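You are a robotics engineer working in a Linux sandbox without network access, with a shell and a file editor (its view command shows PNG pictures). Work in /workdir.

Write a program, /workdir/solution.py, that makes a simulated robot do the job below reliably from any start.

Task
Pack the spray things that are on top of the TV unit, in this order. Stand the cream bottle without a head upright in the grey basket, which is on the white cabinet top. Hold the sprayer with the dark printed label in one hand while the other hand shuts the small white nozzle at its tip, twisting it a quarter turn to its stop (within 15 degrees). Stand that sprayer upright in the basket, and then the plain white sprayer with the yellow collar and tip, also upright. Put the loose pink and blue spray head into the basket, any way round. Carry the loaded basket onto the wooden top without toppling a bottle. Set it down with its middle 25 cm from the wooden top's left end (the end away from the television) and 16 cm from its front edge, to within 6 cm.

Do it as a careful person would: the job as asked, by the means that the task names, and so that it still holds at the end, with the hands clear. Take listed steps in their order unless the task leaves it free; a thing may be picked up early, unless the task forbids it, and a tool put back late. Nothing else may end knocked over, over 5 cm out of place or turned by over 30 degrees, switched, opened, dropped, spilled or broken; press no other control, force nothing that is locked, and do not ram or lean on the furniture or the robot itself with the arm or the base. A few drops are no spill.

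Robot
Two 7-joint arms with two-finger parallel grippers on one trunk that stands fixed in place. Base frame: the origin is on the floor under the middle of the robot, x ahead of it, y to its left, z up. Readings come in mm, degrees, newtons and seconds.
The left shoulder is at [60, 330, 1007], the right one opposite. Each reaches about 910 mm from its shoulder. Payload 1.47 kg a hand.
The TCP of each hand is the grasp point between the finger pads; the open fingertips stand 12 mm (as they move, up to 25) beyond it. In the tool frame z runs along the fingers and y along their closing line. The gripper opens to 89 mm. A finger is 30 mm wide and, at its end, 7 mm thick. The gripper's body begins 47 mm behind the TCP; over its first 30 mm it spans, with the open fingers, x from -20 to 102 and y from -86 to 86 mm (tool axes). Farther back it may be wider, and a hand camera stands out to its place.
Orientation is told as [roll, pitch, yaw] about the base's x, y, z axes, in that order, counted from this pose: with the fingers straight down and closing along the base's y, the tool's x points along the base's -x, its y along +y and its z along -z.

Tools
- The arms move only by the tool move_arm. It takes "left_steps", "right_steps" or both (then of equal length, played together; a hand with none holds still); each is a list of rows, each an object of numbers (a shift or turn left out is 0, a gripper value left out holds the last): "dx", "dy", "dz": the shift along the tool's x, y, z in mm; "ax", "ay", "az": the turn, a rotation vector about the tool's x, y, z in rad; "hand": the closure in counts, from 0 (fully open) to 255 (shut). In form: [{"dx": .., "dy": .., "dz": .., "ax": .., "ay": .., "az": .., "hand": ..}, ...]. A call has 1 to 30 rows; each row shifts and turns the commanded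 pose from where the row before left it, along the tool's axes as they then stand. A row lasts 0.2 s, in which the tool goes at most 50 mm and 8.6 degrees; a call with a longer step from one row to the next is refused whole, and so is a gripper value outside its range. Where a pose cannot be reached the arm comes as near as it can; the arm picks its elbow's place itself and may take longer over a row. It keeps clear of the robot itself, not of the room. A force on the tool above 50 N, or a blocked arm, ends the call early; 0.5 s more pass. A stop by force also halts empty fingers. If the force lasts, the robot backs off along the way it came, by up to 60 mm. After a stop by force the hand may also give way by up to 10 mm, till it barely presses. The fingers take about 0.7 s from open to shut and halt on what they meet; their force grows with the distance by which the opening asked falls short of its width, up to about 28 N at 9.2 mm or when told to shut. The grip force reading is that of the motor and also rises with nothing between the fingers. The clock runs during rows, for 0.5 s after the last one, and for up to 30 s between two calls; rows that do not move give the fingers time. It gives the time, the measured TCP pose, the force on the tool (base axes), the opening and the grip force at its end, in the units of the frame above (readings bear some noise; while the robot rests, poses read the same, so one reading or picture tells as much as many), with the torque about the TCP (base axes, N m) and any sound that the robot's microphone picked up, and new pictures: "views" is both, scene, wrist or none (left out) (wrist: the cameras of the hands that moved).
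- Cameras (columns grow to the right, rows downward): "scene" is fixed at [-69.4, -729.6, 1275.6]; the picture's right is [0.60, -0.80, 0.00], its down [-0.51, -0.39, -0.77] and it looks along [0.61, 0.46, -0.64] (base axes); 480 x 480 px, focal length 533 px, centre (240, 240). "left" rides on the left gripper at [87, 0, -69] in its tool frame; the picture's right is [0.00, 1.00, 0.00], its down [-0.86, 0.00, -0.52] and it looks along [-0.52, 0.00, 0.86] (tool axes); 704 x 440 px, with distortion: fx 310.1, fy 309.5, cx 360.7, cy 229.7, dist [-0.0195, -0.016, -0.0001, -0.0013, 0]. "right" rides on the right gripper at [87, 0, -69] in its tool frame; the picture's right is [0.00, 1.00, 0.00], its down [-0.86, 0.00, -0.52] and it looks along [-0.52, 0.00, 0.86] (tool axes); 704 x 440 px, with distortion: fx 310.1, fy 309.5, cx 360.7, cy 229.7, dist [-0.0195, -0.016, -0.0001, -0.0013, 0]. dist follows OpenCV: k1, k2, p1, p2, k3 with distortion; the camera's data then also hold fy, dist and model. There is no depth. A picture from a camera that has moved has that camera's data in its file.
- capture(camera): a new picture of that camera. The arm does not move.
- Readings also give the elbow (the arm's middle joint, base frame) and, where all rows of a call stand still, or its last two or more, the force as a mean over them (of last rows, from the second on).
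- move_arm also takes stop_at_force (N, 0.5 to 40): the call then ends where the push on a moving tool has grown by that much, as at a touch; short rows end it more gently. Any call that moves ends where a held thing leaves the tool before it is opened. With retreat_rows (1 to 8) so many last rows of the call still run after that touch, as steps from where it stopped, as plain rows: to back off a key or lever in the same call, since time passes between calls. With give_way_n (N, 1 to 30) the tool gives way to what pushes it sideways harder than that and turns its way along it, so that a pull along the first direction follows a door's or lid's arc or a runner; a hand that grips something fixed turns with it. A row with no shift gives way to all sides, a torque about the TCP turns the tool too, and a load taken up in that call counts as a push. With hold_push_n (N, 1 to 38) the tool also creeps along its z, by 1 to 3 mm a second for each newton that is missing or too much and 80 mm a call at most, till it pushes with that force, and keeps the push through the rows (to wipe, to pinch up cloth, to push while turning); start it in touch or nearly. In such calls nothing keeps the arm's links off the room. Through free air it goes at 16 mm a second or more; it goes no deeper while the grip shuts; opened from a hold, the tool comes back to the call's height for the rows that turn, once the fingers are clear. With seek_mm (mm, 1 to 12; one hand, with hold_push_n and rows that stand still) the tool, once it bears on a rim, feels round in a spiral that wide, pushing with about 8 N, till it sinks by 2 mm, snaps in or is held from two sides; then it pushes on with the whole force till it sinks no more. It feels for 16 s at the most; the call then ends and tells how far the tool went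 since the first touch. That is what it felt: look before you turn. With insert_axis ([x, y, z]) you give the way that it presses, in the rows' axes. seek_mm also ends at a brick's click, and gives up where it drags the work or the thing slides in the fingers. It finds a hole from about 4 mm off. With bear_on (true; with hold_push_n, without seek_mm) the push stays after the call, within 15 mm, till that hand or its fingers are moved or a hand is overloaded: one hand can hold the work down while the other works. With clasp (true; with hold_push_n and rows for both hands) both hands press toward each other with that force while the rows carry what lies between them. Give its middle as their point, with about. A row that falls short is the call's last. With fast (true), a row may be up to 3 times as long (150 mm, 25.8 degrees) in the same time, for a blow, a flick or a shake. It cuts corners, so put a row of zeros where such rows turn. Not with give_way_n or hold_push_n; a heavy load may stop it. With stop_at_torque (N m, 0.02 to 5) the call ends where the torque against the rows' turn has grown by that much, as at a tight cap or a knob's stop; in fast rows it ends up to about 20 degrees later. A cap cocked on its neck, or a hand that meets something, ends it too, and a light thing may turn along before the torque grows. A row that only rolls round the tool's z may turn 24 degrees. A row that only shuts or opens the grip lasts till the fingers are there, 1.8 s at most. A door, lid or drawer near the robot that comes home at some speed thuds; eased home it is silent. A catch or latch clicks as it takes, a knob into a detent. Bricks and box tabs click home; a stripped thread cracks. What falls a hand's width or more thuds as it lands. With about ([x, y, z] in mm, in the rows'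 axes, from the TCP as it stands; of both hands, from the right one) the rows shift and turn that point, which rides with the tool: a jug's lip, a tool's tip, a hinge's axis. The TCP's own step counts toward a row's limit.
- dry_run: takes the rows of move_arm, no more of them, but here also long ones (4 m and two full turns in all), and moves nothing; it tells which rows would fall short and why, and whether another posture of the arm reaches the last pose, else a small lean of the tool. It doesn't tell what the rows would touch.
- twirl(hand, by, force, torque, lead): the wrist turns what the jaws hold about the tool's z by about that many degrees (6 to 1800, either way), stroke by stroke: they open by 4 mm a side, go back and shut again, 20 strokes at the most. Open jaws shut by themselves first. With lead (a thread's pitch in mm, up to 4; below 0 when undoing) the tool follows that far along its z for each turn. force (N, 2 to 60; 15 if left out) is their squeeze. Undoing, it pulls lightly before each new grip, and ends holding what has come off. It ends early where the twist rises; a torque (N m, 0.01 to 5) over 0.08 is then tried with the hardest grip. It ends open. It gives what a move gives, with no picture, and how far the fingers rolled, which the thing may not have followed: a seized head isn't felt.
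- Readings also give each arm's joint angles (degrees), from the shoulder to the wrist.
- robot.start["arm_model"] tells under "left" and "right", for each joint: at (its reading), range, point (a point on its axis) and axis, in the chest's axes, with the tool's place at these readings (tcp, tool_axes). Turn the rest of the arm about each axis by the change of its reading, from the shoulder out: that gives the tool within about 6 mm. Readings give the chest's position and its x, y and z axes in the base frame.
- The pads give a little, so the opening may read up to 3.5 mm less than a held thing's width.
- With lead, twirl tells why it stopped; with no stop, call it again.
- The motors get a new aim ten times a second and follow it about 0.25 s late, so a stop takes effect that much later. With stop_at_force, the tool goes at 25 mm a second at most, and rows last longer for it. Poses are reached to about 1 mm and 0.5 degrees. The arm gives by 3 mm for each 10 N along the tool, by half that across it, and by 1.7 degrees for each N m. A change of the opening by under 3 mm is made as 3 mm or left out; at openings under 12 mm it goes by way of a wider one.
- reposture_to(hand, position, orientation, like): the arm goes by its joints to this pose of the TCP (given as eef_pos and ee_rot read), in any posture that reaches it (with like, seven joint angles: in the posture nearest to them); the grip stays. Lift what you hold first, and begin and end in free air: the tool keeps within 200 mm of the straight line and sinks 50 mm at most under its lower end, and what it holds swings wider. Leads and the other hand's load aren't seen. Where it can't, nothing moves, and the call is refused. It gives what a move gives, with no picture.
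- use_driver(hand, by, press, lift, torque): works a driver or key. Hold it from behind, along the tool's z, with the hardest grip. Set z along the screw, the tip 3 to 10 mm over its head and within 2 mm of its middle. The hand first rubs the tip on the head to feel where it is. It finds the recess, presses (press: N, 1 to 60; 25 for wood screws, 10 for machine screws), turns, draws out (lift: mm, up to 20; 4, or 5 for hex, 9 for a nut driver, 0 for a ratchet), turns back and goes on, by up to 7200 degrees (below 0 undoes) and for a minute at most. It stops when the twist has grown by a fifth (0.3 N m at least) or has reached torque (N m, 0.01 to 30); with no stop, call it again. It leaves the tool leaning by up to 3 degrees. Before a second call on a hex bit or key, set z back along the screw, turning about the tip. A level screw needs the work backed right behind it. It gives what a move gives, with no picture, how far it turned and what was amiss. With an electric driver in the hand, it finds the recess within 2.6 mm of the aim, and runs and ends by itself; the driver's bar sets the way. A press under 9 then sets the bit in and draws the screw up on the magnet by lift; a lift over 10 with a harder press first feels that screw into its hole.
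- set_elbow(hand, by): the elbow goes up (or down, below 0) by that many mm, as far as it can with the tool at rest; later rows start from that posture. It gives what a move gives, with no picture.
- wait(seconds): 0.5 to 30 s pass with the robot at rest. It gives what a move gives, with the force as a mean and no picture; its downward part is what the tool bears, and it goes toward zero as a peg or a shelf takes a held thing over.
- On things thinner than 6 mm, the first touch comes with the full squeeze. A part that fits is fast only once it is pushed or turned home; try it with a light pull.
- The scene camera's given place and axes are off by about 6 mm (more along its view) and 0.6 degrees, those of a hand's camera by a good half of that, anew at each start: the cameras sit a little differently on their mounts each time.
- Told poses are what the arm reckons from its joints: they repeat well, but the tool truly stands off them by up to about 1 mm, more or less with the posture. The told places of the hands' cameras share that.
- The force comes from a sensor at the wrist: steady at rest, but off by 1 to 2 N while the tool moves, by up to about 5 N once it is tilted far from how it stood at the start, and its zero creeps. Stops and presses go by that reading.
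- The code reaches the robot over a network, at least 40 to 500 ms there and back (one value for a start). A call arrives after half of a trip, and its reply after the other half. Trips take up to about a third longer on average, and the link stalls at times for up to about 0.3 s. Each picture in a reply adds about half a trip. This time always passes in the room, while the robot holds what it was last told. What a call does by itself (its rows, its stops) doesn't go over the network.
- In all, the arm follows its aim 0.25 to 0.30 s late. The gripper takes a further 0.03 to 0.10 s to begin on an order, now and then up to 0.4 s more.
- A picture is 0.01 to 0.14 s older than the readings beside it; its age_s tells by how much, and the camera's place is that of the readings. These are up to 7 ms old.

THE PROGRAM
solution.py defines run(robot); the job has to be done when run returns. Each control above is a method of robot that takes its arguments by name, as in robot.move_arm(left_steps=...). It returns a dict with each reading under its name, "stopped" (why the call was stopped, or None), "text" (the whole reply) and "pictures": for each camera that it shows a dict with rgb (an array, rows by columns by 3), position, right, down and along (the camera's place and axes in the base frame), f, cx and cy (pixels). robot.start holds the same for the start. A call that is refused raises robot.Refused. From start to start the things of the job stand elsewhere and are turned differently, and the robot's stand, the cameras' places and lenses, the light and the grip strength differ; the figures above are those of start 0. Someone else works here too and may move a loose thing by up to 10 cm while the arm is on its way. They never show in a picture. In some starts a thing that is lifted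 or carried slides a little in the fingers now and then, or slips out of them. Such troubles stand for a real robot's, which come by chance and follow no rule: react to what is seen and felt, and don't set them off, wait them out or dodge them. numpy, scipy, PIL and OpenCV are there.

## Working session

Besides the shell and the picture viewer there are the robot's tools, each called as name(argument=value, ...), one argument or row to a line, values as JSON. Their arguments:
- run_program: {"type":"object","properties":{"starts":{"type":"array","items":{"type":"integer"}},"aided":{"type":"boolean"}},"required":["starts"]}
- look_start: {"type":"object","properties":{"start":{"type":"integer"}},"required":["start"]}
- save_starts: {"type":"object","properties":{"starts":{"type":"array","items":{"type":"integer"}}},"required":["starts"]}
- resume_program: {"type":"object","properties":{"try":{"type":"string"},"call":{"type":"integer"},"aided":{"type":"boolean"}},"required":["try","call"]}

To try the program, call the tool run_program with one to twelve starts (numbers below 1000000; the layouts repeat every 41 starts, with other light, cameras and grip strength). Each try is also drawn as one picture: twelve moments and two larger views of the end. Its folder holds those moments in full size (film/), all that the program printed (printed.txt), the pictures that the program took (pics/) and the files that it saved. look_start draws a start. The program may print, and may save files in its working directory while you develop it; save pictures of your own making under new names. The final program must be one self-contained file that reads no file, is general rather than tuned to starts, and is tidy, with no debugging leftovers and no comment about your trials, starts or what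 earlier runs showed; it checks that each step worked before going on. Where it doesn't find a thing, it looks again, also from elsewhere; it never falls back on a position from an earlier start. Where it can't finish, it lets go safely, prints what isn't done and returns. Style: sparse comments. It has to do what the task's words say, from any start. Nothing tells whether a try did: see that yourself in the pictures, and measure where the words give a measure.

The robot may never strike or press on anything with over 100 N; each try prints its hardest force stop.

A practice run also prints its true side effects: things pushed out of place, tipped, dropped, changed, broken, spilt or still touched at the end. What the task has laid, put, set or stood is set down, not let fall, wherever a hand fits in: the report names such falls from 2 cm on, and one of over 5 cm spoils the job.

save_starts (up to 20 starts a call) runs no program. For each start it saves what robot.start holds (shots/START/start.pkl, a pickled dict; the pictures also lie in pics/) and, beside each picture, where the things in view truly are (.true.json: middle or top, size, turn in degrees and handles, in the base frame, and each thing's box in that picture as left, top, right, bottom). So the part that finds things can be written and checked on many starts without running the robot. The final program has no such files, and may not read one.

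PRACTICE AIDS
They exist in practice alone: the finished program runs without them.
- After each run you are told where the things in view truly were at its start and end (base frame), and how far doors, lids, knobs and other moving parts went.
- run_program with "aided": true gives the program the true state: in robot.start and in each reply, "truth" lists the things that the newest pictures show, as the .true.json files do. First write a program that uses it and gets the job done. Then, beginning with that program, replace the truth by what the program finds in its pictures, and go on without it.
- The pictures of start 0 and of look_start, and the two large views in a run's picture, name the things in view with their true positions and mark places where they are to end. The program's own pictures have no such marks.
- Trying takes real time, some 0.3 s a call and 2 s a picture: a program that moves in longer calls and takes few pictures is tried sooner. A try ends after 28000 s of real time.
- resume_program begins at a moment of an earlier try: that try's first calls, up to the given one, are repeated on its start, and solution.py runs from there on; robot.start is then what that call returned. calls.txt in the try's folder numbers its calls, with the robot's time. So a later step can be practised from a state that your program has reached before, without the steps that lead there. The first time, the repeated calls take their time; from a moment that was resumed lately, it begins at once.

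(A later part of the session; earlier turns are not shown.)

```bash
cd /workdir && cat dev/p9_things.py; sed -n 1,105p dev/p3_shapes.py
```

```text
# ---------------------------------------------------------------- fitting outlines

LEAST_MATCH = {CREAM: 0.33, LABELLED: 0.33, PLAIN: 0.33, SPRAY_HEAD: 0.4, BASKET: 0.4}
LEAST_FALLEN_MATCH = 0.45


def outline_score(scene, name, pose, views, sigma, shape=None):
    """A score for poses near the given one: how well the outlines in sight fall on the pictures' edges."""
    traces, length, plain = [], 0, "red" if scene.over_basket(pose.p) else "pale"
    for view in views:
        points, ahead, owners = (shape or SHAPES[name]).outline(pose, view, 4 + sigma)
        shown = view.shows(pose.apply(points))
        shown[shown] = ~scene.hides(view.pose.p, pose.apply(points[shown]), (name,))
        hues = np.where(np.isin(owners, ("yellow", "pink", "blue", "rim")), owners, plain)
        weights = 300 / norm(pose.apply(points) - view.pose.p)
        length += shown.sum() * (4 + sigma)
        for hue in np.unique(hues[shown]):
            traces.append((view, hue, *(each[shown & (hues == hue)] for each in (points, ahead, weights))))
    total = 15 + sum(trace[-1].sum() for trace in traces)

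    def score(poses):
        return sum((view.edges(poses.apply(points), poses.apply(ahead), sigma, hue) @ weights
                    for view, hue, points, ahead, weights in traces), np.zeros(poses.p.shape[:-1])) / total

    return score, length


def fit(scene, name, pose, views, pivot, spread, sigmas=(3, 1.2, 0), shape=None):
    """The pose that best matches the views, within a spread of shifts (mm) and turns (degrees) of a pivot's frame."""
    start, spread, row = pivot.inverse @ pose, np.array(spread) + 1e-6, np.zeros(6)

    def moved(rows):
        return pivot @ Pose(rows[..., :3], Rotation.from_rotvec(rows[..., 3:], True).as_matrix()) @ start

    for stage, sigma in enumerate(sigmas):
        score, _ = outline_score(scene, name, moved(row), views, sigma, shape)
        row, _ = search(lambda rows: score(moved(rows)) * (1 + sigma / 2) - 0.004 * norm(rows / spread) ** 2,
                        row, spread / 2 ** stage, rounds=7, count=24 * np.sum(spread > 0.01))
    return moved(row), float(score(moved(row)))


def fit_resting(scene, name, pose, views, reach=8, **options):
    if name == BASKET:
        return fit(scene, name, pose, views, Pose(pose.p, np.eye(3)), [reach, reach, 0, 0, 0, reach / 3], **options)
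    if name in BOTTLES and pose.tilt < 1:
        return fit(scene, name, pose, views, Pose(pose.p, np.eye(3)), [reach, reach, 0, 0, 0, reach], **options)
    pivot, rocking = Pose(pose.at(HEAD_WEIGHT), np.eye(3)), max(4, reach / 2)
    return fit(scene, name, pose, views, pivot, [reach, reach, reach / 3, rocking, rocking, reach], **options)


def fit_held(scene, load, tool, views):
    """A thing's pose between the fingers, how well it matches, and by how much better than where it was gripped."""
    name, believed, pads, sigmas = load.name, tool @ load.hold, tool.backed(-10), (6, 2.5, 0.8)
    spread, swings = ([6, 2, 6, 8, 12, 8], [0, -24, 24]) if name == SPRAY_HEAD else ([4, 1.2, 4, 1.5, 6, 3], [0, -12, 12])
    starts = pads @ Pose(np.zeros(3), turn([0, 1, 0], swings)) @ pads.inverse @ believed
    if name == SPRAY_HEAD and len(views) > 1:
        # The loose head may also roll about its round tube or collar.
        axis = Pose(believed.local(pads.p) * [load.width < 8, 0, 1] + TUBE[0] * [load.width >= 8, 0, 0], np.eye(3))
        swing, roll = grid(np.arange(-48, 49, 12), np.arange(0, 360, 15)).T
        rolled = believed @ axis @ Pose(np.zeros(3), yawed(roll)) @ axis.inverse
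        poses = pads @ Pose(np.zeros(3), turn([0, 1, 0], swing)) @ pads.inverse @ rolled
        scores = head_score(scene, views, centre(name, believed))(poses, 3)
        best = peaks(np.c_[swing, roll, range(len(roll))], scores, [13, 31, FAR], 3)[:, 2].astype(int)
        starts = [believed, *poses[best]]
    pose, quality = max((fit(scene, name, start, views, pads, spread, sigmas) for start in starts), key=lambda each: each[1])
    return pose, quality, quality - fit(scene, name, believed, views, pads, [1, 1, 1, 0.3, 0.3, 0.3], sigmas[1:])[1]


def basket_score(views, poses, sigma):
    """How well the rim, the lattice wall and the plain floor of the basket match at these poses."""
    rim, ahead, _ = Basket.outline(None, None, 18)
    out = np.cross(ahead - rim, UP)
    lattice, normals = basket_loop(42, 4, step=25)
    floor = grid(np.linspace(-110, 110, 5), [-65, 0, 65], [BASKET_FLOOR])
    total, wall = 0, poses.apply(lattice)
    for view in views:
        total += 2 * view.edges(poses.apply(rim), poses.apply(ahead), sigma).mean(1)
        outer, inner = (view.read("light", view.project(poses.apply(rim + by * out)), 1.5) for by in (9, -9))
        total += 0.5 * np.clip((outer - inner) / 0.25, -1, 1).mean(1)
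        facing = ramp(np.sum(unit(wall - view.pose.p) * ((normals - FLARE * UP) @ poses.inverse.R), -1), 0.1, 0.4)
        total += 1.5 * (facing * view.read("texture", view.project(wall))).mean(1)
        total -= view.read("texture", view.project(poses.apply(floor))).mean(1) / 2
    return total


def find_basket(scene, views, spots, yaws):
    """The basket's pose near the best of the given spots and yaws."""
    def posed(rows):
        return level(rows, scene.surface(rows))

    spots = spots[scene.room.local(spots)[:, 0] < WALL - RIM[1] + 15]
    rows = np.c_[np.repeat(spots[:, :2], len(yaws), 0), np.tile(yaws, len(spots))]
    starts = peaks(rows, in_batches(lambda part: basket_score(views, posed(part), 5), rows), [25, 25, 12], 6)
    fits = [search(lambda part: basket_score(views, posed(part), 2), row, [8, 8, 4], count=70) for row in starts]
    row = max(fits, key=lambda each: each[1])[0]
    if BASKET in scene.poses:
        before = bearing(scene.poses[BASKET].R[:, 0])
        row[2] = before + wrap(row[2] - before, 180)
    return fit_resting(scene, BASKET, posed(row), views, 3, sigmas=(1.2, 0))


def silhouettes(view):
    """A bottle's outline as seen from its +x side, for every 5 degrees between the line of sight and its axis."""
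    table = []
    for axes in view.pose.R @ turn([0, 1, 0], np.arange(180, -1, -5)):
        outline = BOTTLE.outline(Pose(view.pose.at([0, 0, 450]) - axes @ BODY, axes), view, 3)[:2]
        table.append(np.array(outline)[:, np.linspace(0, len(outline[0]) - 1, 40).astype(int)])
    return np.stack(table, 1)


def likely_bodies(scene, name, views, spots, fallen, count):
    """Fits of a headless bottle, upright or fallen, where its outline follows the views' edges best."""
    table = silhouettes(views[0])

    def posed(rows):
        axes = yawed(rows[:, 2]) @ turn([0, 1, 0], rows[:, 3])
        return Pose(np.c_[rows[:, :2], scene.ground(rows[:, :3]) + BODY[2] + 6 * fallen] - axes @ BODY, axes)

    def score(rows):
        poses, total, weight = posed(rows), 0, 0.7
        for view in views:
            eye = poses.inverse.at(view.pose.p) - BODY
            facing = poses @ Pose(np.zeros(3), yawed(bearing(eye)))
            points, ahead = map(facing.apply, table[:, np.rint(angle_between(eye, UP) / 5).astype(int)])
            total += view.edges(points, ahead, 4 if fallen else 2.5).mean(1)
            weight += view.read("visible", view.project(points)).mean(1)
        return total / weight

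    attitudes = grid(np.arange(0, 360, 20), [55, 90]) if fallen else np.zeros((1, 2))
    rows = np.c_[np.repeat(spots[:, :2], len(attitudes), 0), np.tile(attitudes, (len(spots), 1))]
    starts = posed(peaks(rows, in_batches(score, rows), [55, 55, 30, FAR], count))
    fits = [fit_resting(scene, name, pose, views, 16 if fallen else 8, shape=BOTTLE) for pose in starts]
    if fallen:
        fits = [(pose, quality) for pose, quality in fits if quality > LEAST_FALLEN_MATCH and pose.tilt > 12]
    return sorted(fits, key=lambda each: -each[1])


def find_body(scene, name, views, spot):
    """A headless bottle near a spot: upright if that matches well, else leaning or lying."""
    spots = spot + grid(*[np.arange(-24, 25, 6)] * 2, [0])
    best, = likely_bodies(scene, name, views, spots, False, 1)
    if best[1] < LEAST_FALLEN_MATCH:
        return next((each for each in likely_bodies(scene, name, views, spots, True, 3) if each[1] > best[1] + 0.1), best)
    return best


def bottle_bodies(scene, name, views, count):
    """Poses of what may be bottles other than the known ones, the likeliest first."""
    for fallen in (False, True):
        spots = scene.spots(14 if fallen else 8)
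        for known in scene.poses.keys() & BOTTLES:
            spots = spots[norm((spots - scene.poses[known].at(BODY))[:, :2]) > 70]
        yield from (pose for pose, quality in likely_bodies(scene, name, views, spots, fallen, count) if quality > 0.2)


def identify(scene, name, views, body):
    """Which bottle two close views show, if they agree. Sprayers have a yellow collar, the plain one a yellow tip."""
    turns = body @ Pose(np.zeros(3), yawed(np.arange(0, 360, 7.5)))
    tops = np.array([outline_score(scene, name, pose, views, 1.5, SPRAYER_TOP)[0](pose) for pose in turns])
    tips = np.array([view.read("yellow", view.project(turns.at(NOZZLE)), 2) for view in views])
    k = np.argmax(tops + 0.15 * tips.min(0))
    collar = body.apply(rod(COLLAR, UP, [(-5, 14), (5, 14)]))
    signs = sum(view.read("yellow", view.project(collar), 2).max() > 0.4 for view in views) + (tops[k] > 0.2)
    if signs < 2:
        return None if signs else CREAM, body
    if tips[:, k].min() > 0.35 or LABELLED in scene.contents():
        return PLAIN, turns[k]
    white = np.roll(tips, 2 - k, 1)[:, :5].max() < 0.3 and all(view.shows(turns.at(NOZZLE))[k] for view in views)
    return LABELLED if white else None, turns[k]


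def pink_spot(scene, views, spots):
    """The spot that looks pinkest, if any looks pink."""
    spots = spots + (scene.ground(spots) + 30 - spots[:, 2])[:, None] * UP
    pinkness = np.zeros(len(spots))
    for view in views:
        pink = np.sqrt(view.read("pink", view.project(spots), 8))
        # A label's print may look pink too, so what lies behind a bottle does not count.
        pinkness[pink > 0.05] += pink[pink > 0.05] * ~scene.hides(view.pose.p, spots[pink > 0.05], (BASKET, *FURNITURE))
    return spots[np.argmax(pinkness)] if pinkness.max() > 0.15 else None


def head_score(scene, views, spot):
    """A score for poses of the loose head near a spot: its colours must cover what shows of them, and no more."""
    clues = []
    for view in views:
        distance = norm(spot - view.pose.p)
        pixels = grid(np.arange(4, view.size[1], 8), np.arange(4, view.size[0], 8))[:, ::-1]
        points = view.pose.p + distance * view.rays(pixels)
        clear = view.shows(points) & (norm(points - spot) < 190)
        clear[clear] = ~scene.hides(view.pose.p, points[clear], (SPRAY_HEAD, *FURNITURE))
        clear = cv2.resize(clear.reshape(view.size[::-1] // 8).astype(np.float32), view.size)
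        for hue, other in (("pink", "blue"), ("blue", "pink")):
            found = np.argwhere(view.map(hue, 0) > 0.8)[:, ::-1].astype(np.float32)
            found = found[norm(found - view.project(spot)) < 75 * view.focal[0] / distance]
            amount = min(1, len(found) * (distance / view.focal[0]) ** 2 / 300)
            clues.append((view, clear, hue, other, found[::len(found) // 24 + 1], amount, distance / view.focal[0]))
    tube = lines(TUBE[1:], step=8)

    def score(poses, sigma):
        total = 0
        for view, clear, hue, other, found, amount, scale in clues:
            pixels = view.project(poses.apply(HEAD.cores[hue])).astype(np.float32)
            own = np.maximum(view.read(hue, pixels, sigma), 0.6 * view.read(other, pixels, sigma))
            total += (own - (1 - own) * sample(clear, pixels) - 0.5 * own).mean(1) / 2
            if len(found):
                misses = np.sqrt(((pixels[:, None] - found[:, None]) ** 2).sum(-1).min(-1)) * scale
                total -= amount * ramp(misses, 4, 25).mean(1)
        for view in views:
            total += np.maximum(view.edges(poses.apply(tube[0]), poses.apply(tube[1]), 1.5 + sigma), 0).mean(1)
        return total / len(views)

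    return score


def find_head(scene, views, spot):
    colours, middle, skin = head_score(scene, views, spot), np.array([5, 0, 66]), padded(HEAD.corners[::5], 0)

    def score(poses, sigma):
        return colours(poses, sigma) - ramp(np.abs(scene.gap(placed(poses, skin), (SPRAY_HEAD,))), 4, 40)

    def posed(rows, axes=np.eye(3)):
        axes = Rotation.from_rotvec(rows[..., 3:], True).as_matrix() @ axes
        return Pose(rows[..., :3] - axes @ middle, axes)

    rng = np.random.default_rng(0)
    rows = np.c_[spot + rng.normal(0, 10, (4000, 3)), Rotation.random(4000, rng).as_rotvec(True)]
    scores = in_batches(lambda part: score(posed(part), 4), rows, 500)
    fits = []
    for row in peaks(rows, scores, [FAR] * 3 + [35] * 3, 10):
        axes = posed(row).R
        row, value = search(lambda part: score(posed(part, axes), 2), [*row[:3], 0, 0, 0], [9] * 3 + [16] * 3, count=90)
        fits.append((value, posed(row, axes)))
    fits = [fit_resting(scene, SPRAY_HEAD, pose, views, 5) for _, pose in sorted(fits, key=lambda each: -each[0])[:4]]
    return max(fits, key=lambda each: each[1] + score(stack([each[0]]), 0)[0])


# ---------------------------------------------------------------- shapes (mm)

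WOOD_TOP, CABINET_TOP, BASKET_FLOOR = 442.0, 420.0, 3.0
WALL, CABINET_FRONT, CABINET_LEFT, CABINET_RIGHT = 315.0, -60.0, 589.0, -591.0
RIM, RIM_HEIGHT, HANDLE_HEIGHT, RIM_CORNER, FLARE = np.array([166.0, 124.0]), 89.0, 107.0, 45.0, 0.24
NOZZLE, NOZZLE_AXIS = np.array([48.5, 0, 203.0]), unit([0.929, 0, 0.37])
MOUNT = Pose([86.7, 0, -69.7], np.array([[0, 1, 0], [-0.856, 0, -0.517], [-0.517, 0, 0.856]]).T)
BODY, COLLAR = 40 * UP, 149 * UP
TUBE = np.array([[-10, 0, 45], [-10, 0, 0], [-12, 0, -30], [-16, 0, -60], [-22, 0, -94.0]])
HEAD_WEIGHT = np.array([0, 0, 68.0])


def rod(start, direction, profile, sides=28):
    """Corners of a round part; the profile lists (distance along it, radius)."""
    direction = unit(direction)
    across = unit(np.cross(direction, [0, 1, 0]))
    spokes = turn(direction, np.arange(sides) * 360 / sides) @ across
    return np.concatenate([np.asarray(start, float) + s * direction + r * spokes for s, r in profile])


def slab(outline, half):
    return np.array([[x, y, z] for x, z in outline for y in (-half, half)], float)


def thinned(points, cell):
    points = np.random.default_rng(0).permutation(points)
    return points[np.unique(np.round(points / cell), axis=0, return_index=True)[1]]


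class Shape:
    """A rigid thing as named convex parts, with its distance field, points of its skin and points inside."""
    CELL = 2.5

    def __init__(self, parts):
        self.names, self.parts = zip(*parts)
        self.corners = np.concatenate(self.parts)
        self.origin = self.corners.min(0) - 12 * self.CELL
        cells = np.ceil((self.corners.max(0) - self.origin) / self.CELL).astype(int) + 13
        centres = self.origin + self.CELL * np.moveaxis(np.indices(cells), 0, -1)
        owner = np.full(cells, "", "U8")
        for name, part in parts:
            near = ((centres > part.min(0) - 1) & (centres < part.max(0) + 1)).all(-1)
            planes = np.unique(ConvexHull(part).equations.round(3), axis=0)
            points = centres[near]
            inside = np.all([points @ plane[:3] + plane[3] < 0.5 for plane in planes], 0)
            owner[near] = np.where(inside, name, owner[near])
        depth = ndimage.distance_transform_edt(owner != "")
        self.field = (self.CELL * (ndimage.distance_transform_edt(owner == "") - depth)).astype(np.float32)
        self.field -= np.sign(self.field) * self.CELL / 4
        self.skin = thinned(centres[depth == 1], 13)
        self.cores = {name: thinned(centres[(owner == name) & (depth > 1)], 11) for name in self.names}

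    def distance(self, points):
        cell = (points - self.origin) / self.CELL
        inner = np.clip(cell, 0, np.array(self.field.shape) - 1)
        return self.field[tuple(np.moveaxis(np.rint(inner).astype(int), -1, 0))] + 0.8 * self.CELL * norm(cell - inner)

    def outline(self, pose, view, step=4.0):
        """Points of the shape that lie on its parts' outlines in a view, each with a point just ahead."""
        hulls, chains = [], []
        for part in self.parts:
            pixels = view.project(pose.apply(part)).astype(np.float32)
            order = cv2.convexHull(pixels, returnPoints=False)[:, 0]
            hulls.append(pixels[order])
            chains.append(part[np.r_[order, order[0]]])
        depths = [norm(pose.at(part.mean(0)) - view.pose.p) for part in self.parts]
        points, ahead, owners = [], [], []
        for i, chain in enumerate(chains):
            p, a = lines(chain, step=step)
            pixels, keep = view.project(pose.apply(p)), np.ones(len(p), bool)
            for j, hull in enumerate(hulls):
                if j != i and (depths[j] < depths[i] or self.names[j] == self.names[i]):
                    side, offset = unit(np.roll(hull, -1, 0) - hull), pixels[:, None] - hull
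                    keep &= (side[:, 0] * offset[..., 1] - side[:, 1] * offset[..., 0]).min(1) < -0.5
            points.append(p[keep])
            ahead.append(a[keep])
            owners += [self.names[i]] * keep.sum()
        return np.concatenate(points), np.concatenate(ahead), np.array(owners)


BOTTLE_PARTS = [("bottle", rod([0, 0, 0], UP, [(0, 42), (3, 45), (66, 45.5), (72, 43), (80, 36), (97, 20)], 40)),
                ("bottle", rod([0, 0, 0], UP, [(97, 19.8), (139, 15.5)], 20))]
BOTTLE = Shape(BOTTLE_PARTS + [("bottle", rod([0, 0, 0], UP, [(139, 11.8), (155, 11.8)], 16))])
SPRAYER_PARTS = BOTTLE_PARTS + [
    ("yellow", rod([0, 0, 0], UP, [(139, 16.5), (157, 16.5), (159, 14.5)], 20)),
    ("head", rod([0, 0, 0], UP, [(159, 10), (170, 10)], 12)),
    ("head", slab([(-11.5, 170), (-11.5, 183), (0, 191), (14, 180), (11, 170)], 9.5)),
    ("head", slab([(0, 191), (40.5, 208), (45, 196), (14, 180)], 9.5)),
    ("head", slab([(3, 193), (-8, 193), (-19, 189), (-18, 187), (0, 190)], 7.5)),
    ("head", slab([(-19, 189), (-29, 181), (-38, 171), (-36.5, 170), (-18, 187)], 7.5))]
TIP = rod(NOZZLE, NOZZLE_AXIS, [(-6, 7.2), (3.5, 7.2), (6.5, 4.5)], 12)
SPRAYER, YELLOW_TIPPED = (Shape(SPRAYER_PARTS + [(colour, TIP)]) for colour in ("white", "yellow"))
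SPRAYER_TOP = Shape(SPRAYER_PARTS[len(BOTTLE_PARTS):] + [("white", TIP)])
HEAD = Shape([
    ("blue", slab([(-28, 74), (-20, 91), (0, 94), (10, 94), (10, 68), (-20, 67)], 11)),
    ("blue", slab([(10, 94), (20, 94), (38, 90), (38, 74), (10, 73)], 10)),
    ("blue", slab([(-22, 89), (-37, 73), (-26, 73)], 8)),
    ("blue", rod([-10, 0, 0], UP, [(57, 10), (68, 10)], 10)),
    ("pink", rod([-10, 0, 0], UP, [(38, 16.5), (55, 16.5), (57, 14)], 14)),
    ("pink", rod([0, 0, 64], [1, 0, 0], [(0, 4), (16, 4)], 6)),
    ("pink", slab([(17, 74), (25, 74), (25, 58), (14, 58)], 5.5)),
    ("pink", slab([(25, 58), (39, 22), (35, 21), (21, 42), (14, 58)], 5.5)),
    ("pink", rod([38, 0, 82], [1, 0, 0], [(0, 7.5), (8, 7.5), (11, 5)], 8))] + [
```

```bash
cd /workdir && cat dev/p4_view.py; sed -n '/^def barrel_grips/,/^def rim_grips/p' dev/p8_plan.py
```

```text
# ---------------------------------------------------------------- pictures

def blur(image, sigma):
    return cv2.GaussianBlur(image, (0, 0), sigma)


def above_median(image):
    return image - np.median(image[::4, ::4])


def slopes(image):
    return cv2.Sobel(image, cv2.CV_32F, 1, 0, scale=1 / 8), cv2.Sobel(image, cv2.CV_32F, 0, 1, scale=1 / 8)


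def sample(image, pixels):
    flat = np.clip(pixels.reshape(-1, 2), -9, 2000).astype(np.float32)
    rows = np.resize(flat, (len(flat) // 1000 + 1, 1000, 2))
    values = cv2.remap(image, rows, None, cv2.INTER_LINEAR).reshape((-1,) + image.shape[2:])
    return values[:len(flat)].reshape(pixels.shape[:-1] + image.shape[2:])


class View:
    """A hand camera's picture with its place, and the maps that the fits read."""

    def __init__(self, picture, shift=(0, 0, 0), hidden=()):
        R = Rotation.from_matrix(np.array([picture[k] for k in ("right", "down", "along")]).T).as_matrix()
        self.pose = Pose(np.array(picture["position"]) + R @ np.array(shift, float), R)
        self.focal = np.array([picture["f"], picture.get("fy", picture["f"])])
        self.centre = np.array([picture["cx"], picture["cy"]])
        self.dist = np.array(picture.get("dist", np.zeros(5)), float)
        self.rgb = np.asarray(picture["rgb"])
        self.size = np.array(self.rgb.shape[1::-1])
        self.seen = np.zeros(self.rgb.shape[:2], np.uint8)
        self.seen[3:-3, 3:-3] = 1
        for part in hidden:
            if (self.pose.local(part)[:, 2] > 15).all():
                cv2.fillConvexPoly(self.seen, cv2.convexHull(self.project(part).astype(np.int32)), 0)
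        self.blockers = np.zeros((0, 4))

    def project(self, points):
        return self.pixels(self.pose.local(points))

    def pixels(self, local):
        depth = np.maximum(local[..., 2], 1.0)
        x, y = local[..., 0] / depth, local[..., 1] / depth
        k1, k2, p1, p2, k3 = self.dist
        r = np.minimum(x * x + y * y, 2.6)
        scale = 1 + r * (k1 + r * (k2 + r * k3))
        return np.stack([x * scale + 2 * p1 * x * y + p2 * (r + 2 * x * x),
                         y * scale + p1 * (r + 2 * y * y) + 2 * p2 * x * y], -1) * self.focal + self.centre

    def rays(self, pixels):
        matrix = np.array([[self.focal[0], 0, self.centre[0]], [0, self.focal[1], self.centre[1]], [0, 0, 1]])
        flat = cv2.undistortPoints(np.asarray(pixels, float).reshape(-1, 1, 2), matrix, self.dist)[:, 0]
        return unit(np.c_[flat, np.ones(len(flat))]) @ self.pose.R.T

    def shows(self, points):
        """Whether points lie in the picture, and behind neither the fingers nor the other arm."""
        way, centres = unit(points - self.pose.p), self.blockers[:, :3] - self.pose.p
        depth = way @ centres.T
        blocked = (norm(centres) ** 2 - depth ** 2 < self.blockers[:, 3] ** 2) & (depth > 0) \
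            & (depth < norm(points - self.pose.p)[..., None])
        return (self.read("visible", self.project(points)) > 0.9) & ~blocked.any(-1)

    @functools.lru_cache(maxsize=48)
    def map(self, name, sigma):
        """A blurred map by its name; "x slope" is the direction in which map x rises, longer at clear edges."""
        if sigma:
            return blur(self.map(name, 0), sigma)
        image = getattr(self, "_" + name.split()[0])().astype(np.float32)
        if name.endswith("slope"):
            image = np.dstack(slopes(image))
            image /= norm(image)[..., None] + (0.15 if name == "light slope" else 0.04)
        return image * (self.seen if image.ndim == 2 else self.seen[..., None])

    def read(self, name, pixels, sigma=0):
        return sample(self.map(name, sigma), pixels)

    def edges(self, points, ahead, sigma, hue="rim"):
        """How well edges follow the short lines from points to ahead; with a hue, more where it rises on their right."""
        pixels = self.project(points)
        x, y = np.moveaxis(unit(self.project(ahead) - pixels), -1, 0)
        edge = self.read("edge", pixels, sigma)
        along = edge[..., 0] * (y * y - x * x) - edge[..., 1] * 2 * x * y
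        if hue == "rim":
            return along
        slope, trust = self.read(hue + " slope", pixels, sigma), 0.45 if hue in ("pale", "red") else 0.8
        return (1.2 - trust) * along + trust * (slope[..., 1] * x - slope[..., 0] * y)

    def _colours(self):
        return cv2.split(cv2.log(blur(self.rgb.astype(np.float32), 0.8) + 12))

    def _visible(self):
        return self.seen

    def _light(self):
        return above_median(sum(self._colours()) / 3)

    def _warm(self):
        red, _, blue = self._colours()
        return red - blue

    def _texture(self):
        dx, dy = slopes(self._light())
        xx, xy, yy = blur(dx * dx, 3), blur(dx * dy, 3), blur(dy * dy, 3)
        weaker = np.sqrt(np.maximum((xx + yy) / 2 - np.hypot((xx - yy) / 2, xy), 0))
        return ramp(above_median(weaker), 0.002, 0.025)

    def _edge(self):
        red, green, blue = self._colours()
        changes = slopes((red + green + blue) / 3), slopes(0.6 * blur(green - blue, 0.8))
        a, b = sum(dx * dx - dy * dy for dx, dy in changes), sum(2 * dx * dy for dx, dy in changes)
        strength = np.sqrt(np.hypot(a, b) + 1e-9)
        return np.dstack([a, b]) / (strength * (strength + 0.04))[..., None]

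    def _pale(self):
        return above_median(self._colours()[2])

    def _red(self):
        return above_median(self._colours()[0])

    def _yellow(self):
        red, green, blue = self._colours()
        return ramp(green - blue - 2 * np.maximum(red - green, 0), 0.3, 1.0)

    def _pink(self):
        red, green, blue = self._colours()
        return ramp(np.minimum(red - green, blue - green + 0.1), 0.06, 0.26) * ramp(red, 3.7, 4.1)

    def _blue(self):
        red, green, blue = self._colours()
        return ramp(blue - red, 0.33, 0.65) * ramp(green - red, 0.05, 0.2)


def search(score, start, spread, rounds=8, count=160, seed=0):
    """Cross-entropy search for the numbers that score best; score takes rows of them."""
    rng = np.random.default_rng(seed)
    best = mean = np.array(start, float)
    cover = np.diag(np.array(spread, float) ** 2)
    for _ in range(rounds):
        tries = np.r_[[best, mean], rng.multivariate_normal(mean, cover, count)]
        scores = score(tries)
        elite = tries[np.argsort(-scores)[:count // 7]]
        cover = 0.75 * (elite - mean).T @ (elite - mean) / len(elite) + 0.15 * cover
        best, mean = elite[0], elite.mean(0)
    return best, scores.max()
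def barrel_grips():
    """Grips on the flat sides of a sprayer's head, from behind, with the fingertips clear of its round stem."""
    tilt = np.arange(12.0, 45, 6)
    axes = aim(0, tilt, 180)
    tools = Pose([11, 0, 169] + axes @ [15, 0, -fingertip(19)], axes)
    return Grips(SPRAYER, tools, ((tilt - 28) / 20) ** 2, 19, 52)


def head_grips():
    """Random grips on the loose head: on its tube, collar, flanks and nose, and from its top to under its collar."""
    rng = np.random.default_rng(0)

    def pinches(centres, closings, depths, width, opening, costs):
        depth, aside = rng.uniform([depths[0], -7], [depths[1], 7], (len(centres), 2)).T
        closings = closings * rng.choice([-1, 1], (len(centres), 1))
        across = unit(np.cross(closings, rng.normal(size=centres.shape)))
        axes = np.stack([across, closings, np.cross(across, closings)], -1)
        tools = Pose(centres + aside[:, None] * across, axes).backed(fingertip(width) - depth)
        return Grips(HEAD, tools, costs + ((depths[1] - depth) / 12) ** 2 + (aside / 9) ** 2, width, opening)

    heights, spokes = rng.uniform(-82, 20, 20000), yawed(rng.uniform(0, 360, 20000))[..., 0]
    tube = np.c_[np.interp(heights, TUBE[::-1, 2], TUBE[::-1, 0]), 0 * heights, heights]
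    return [pinches(tube, spokes, (8, 20), 4.4, 38, ramp(-heights, 65, 85)),
            pinches(tube, spokes, (6, 16), 4.4, 22, ramp(-heights, 65, 85) + 2),
            pinches(np.tile([-10, 0, 47], (3000, 1)), spokes[:3000], (7, 20), 33, 56, 0.5),
            pinches(rng.uniform([-15, 0, 80], [30, 0, 84], (2000, 3)), [0, 1, 0], (4, 14), 21.5, 48, 0),
            pinches(np.tile([41, 0, 82], (2000, 1)), UP, (4, 12), 16, 36, 1),
            pinches(rng.uniform([-20, -10, 66], [0, 10, 66], (3000, 3)), UP, (4, 12), 55, 78, 1.5)]


def rim_grips():
```

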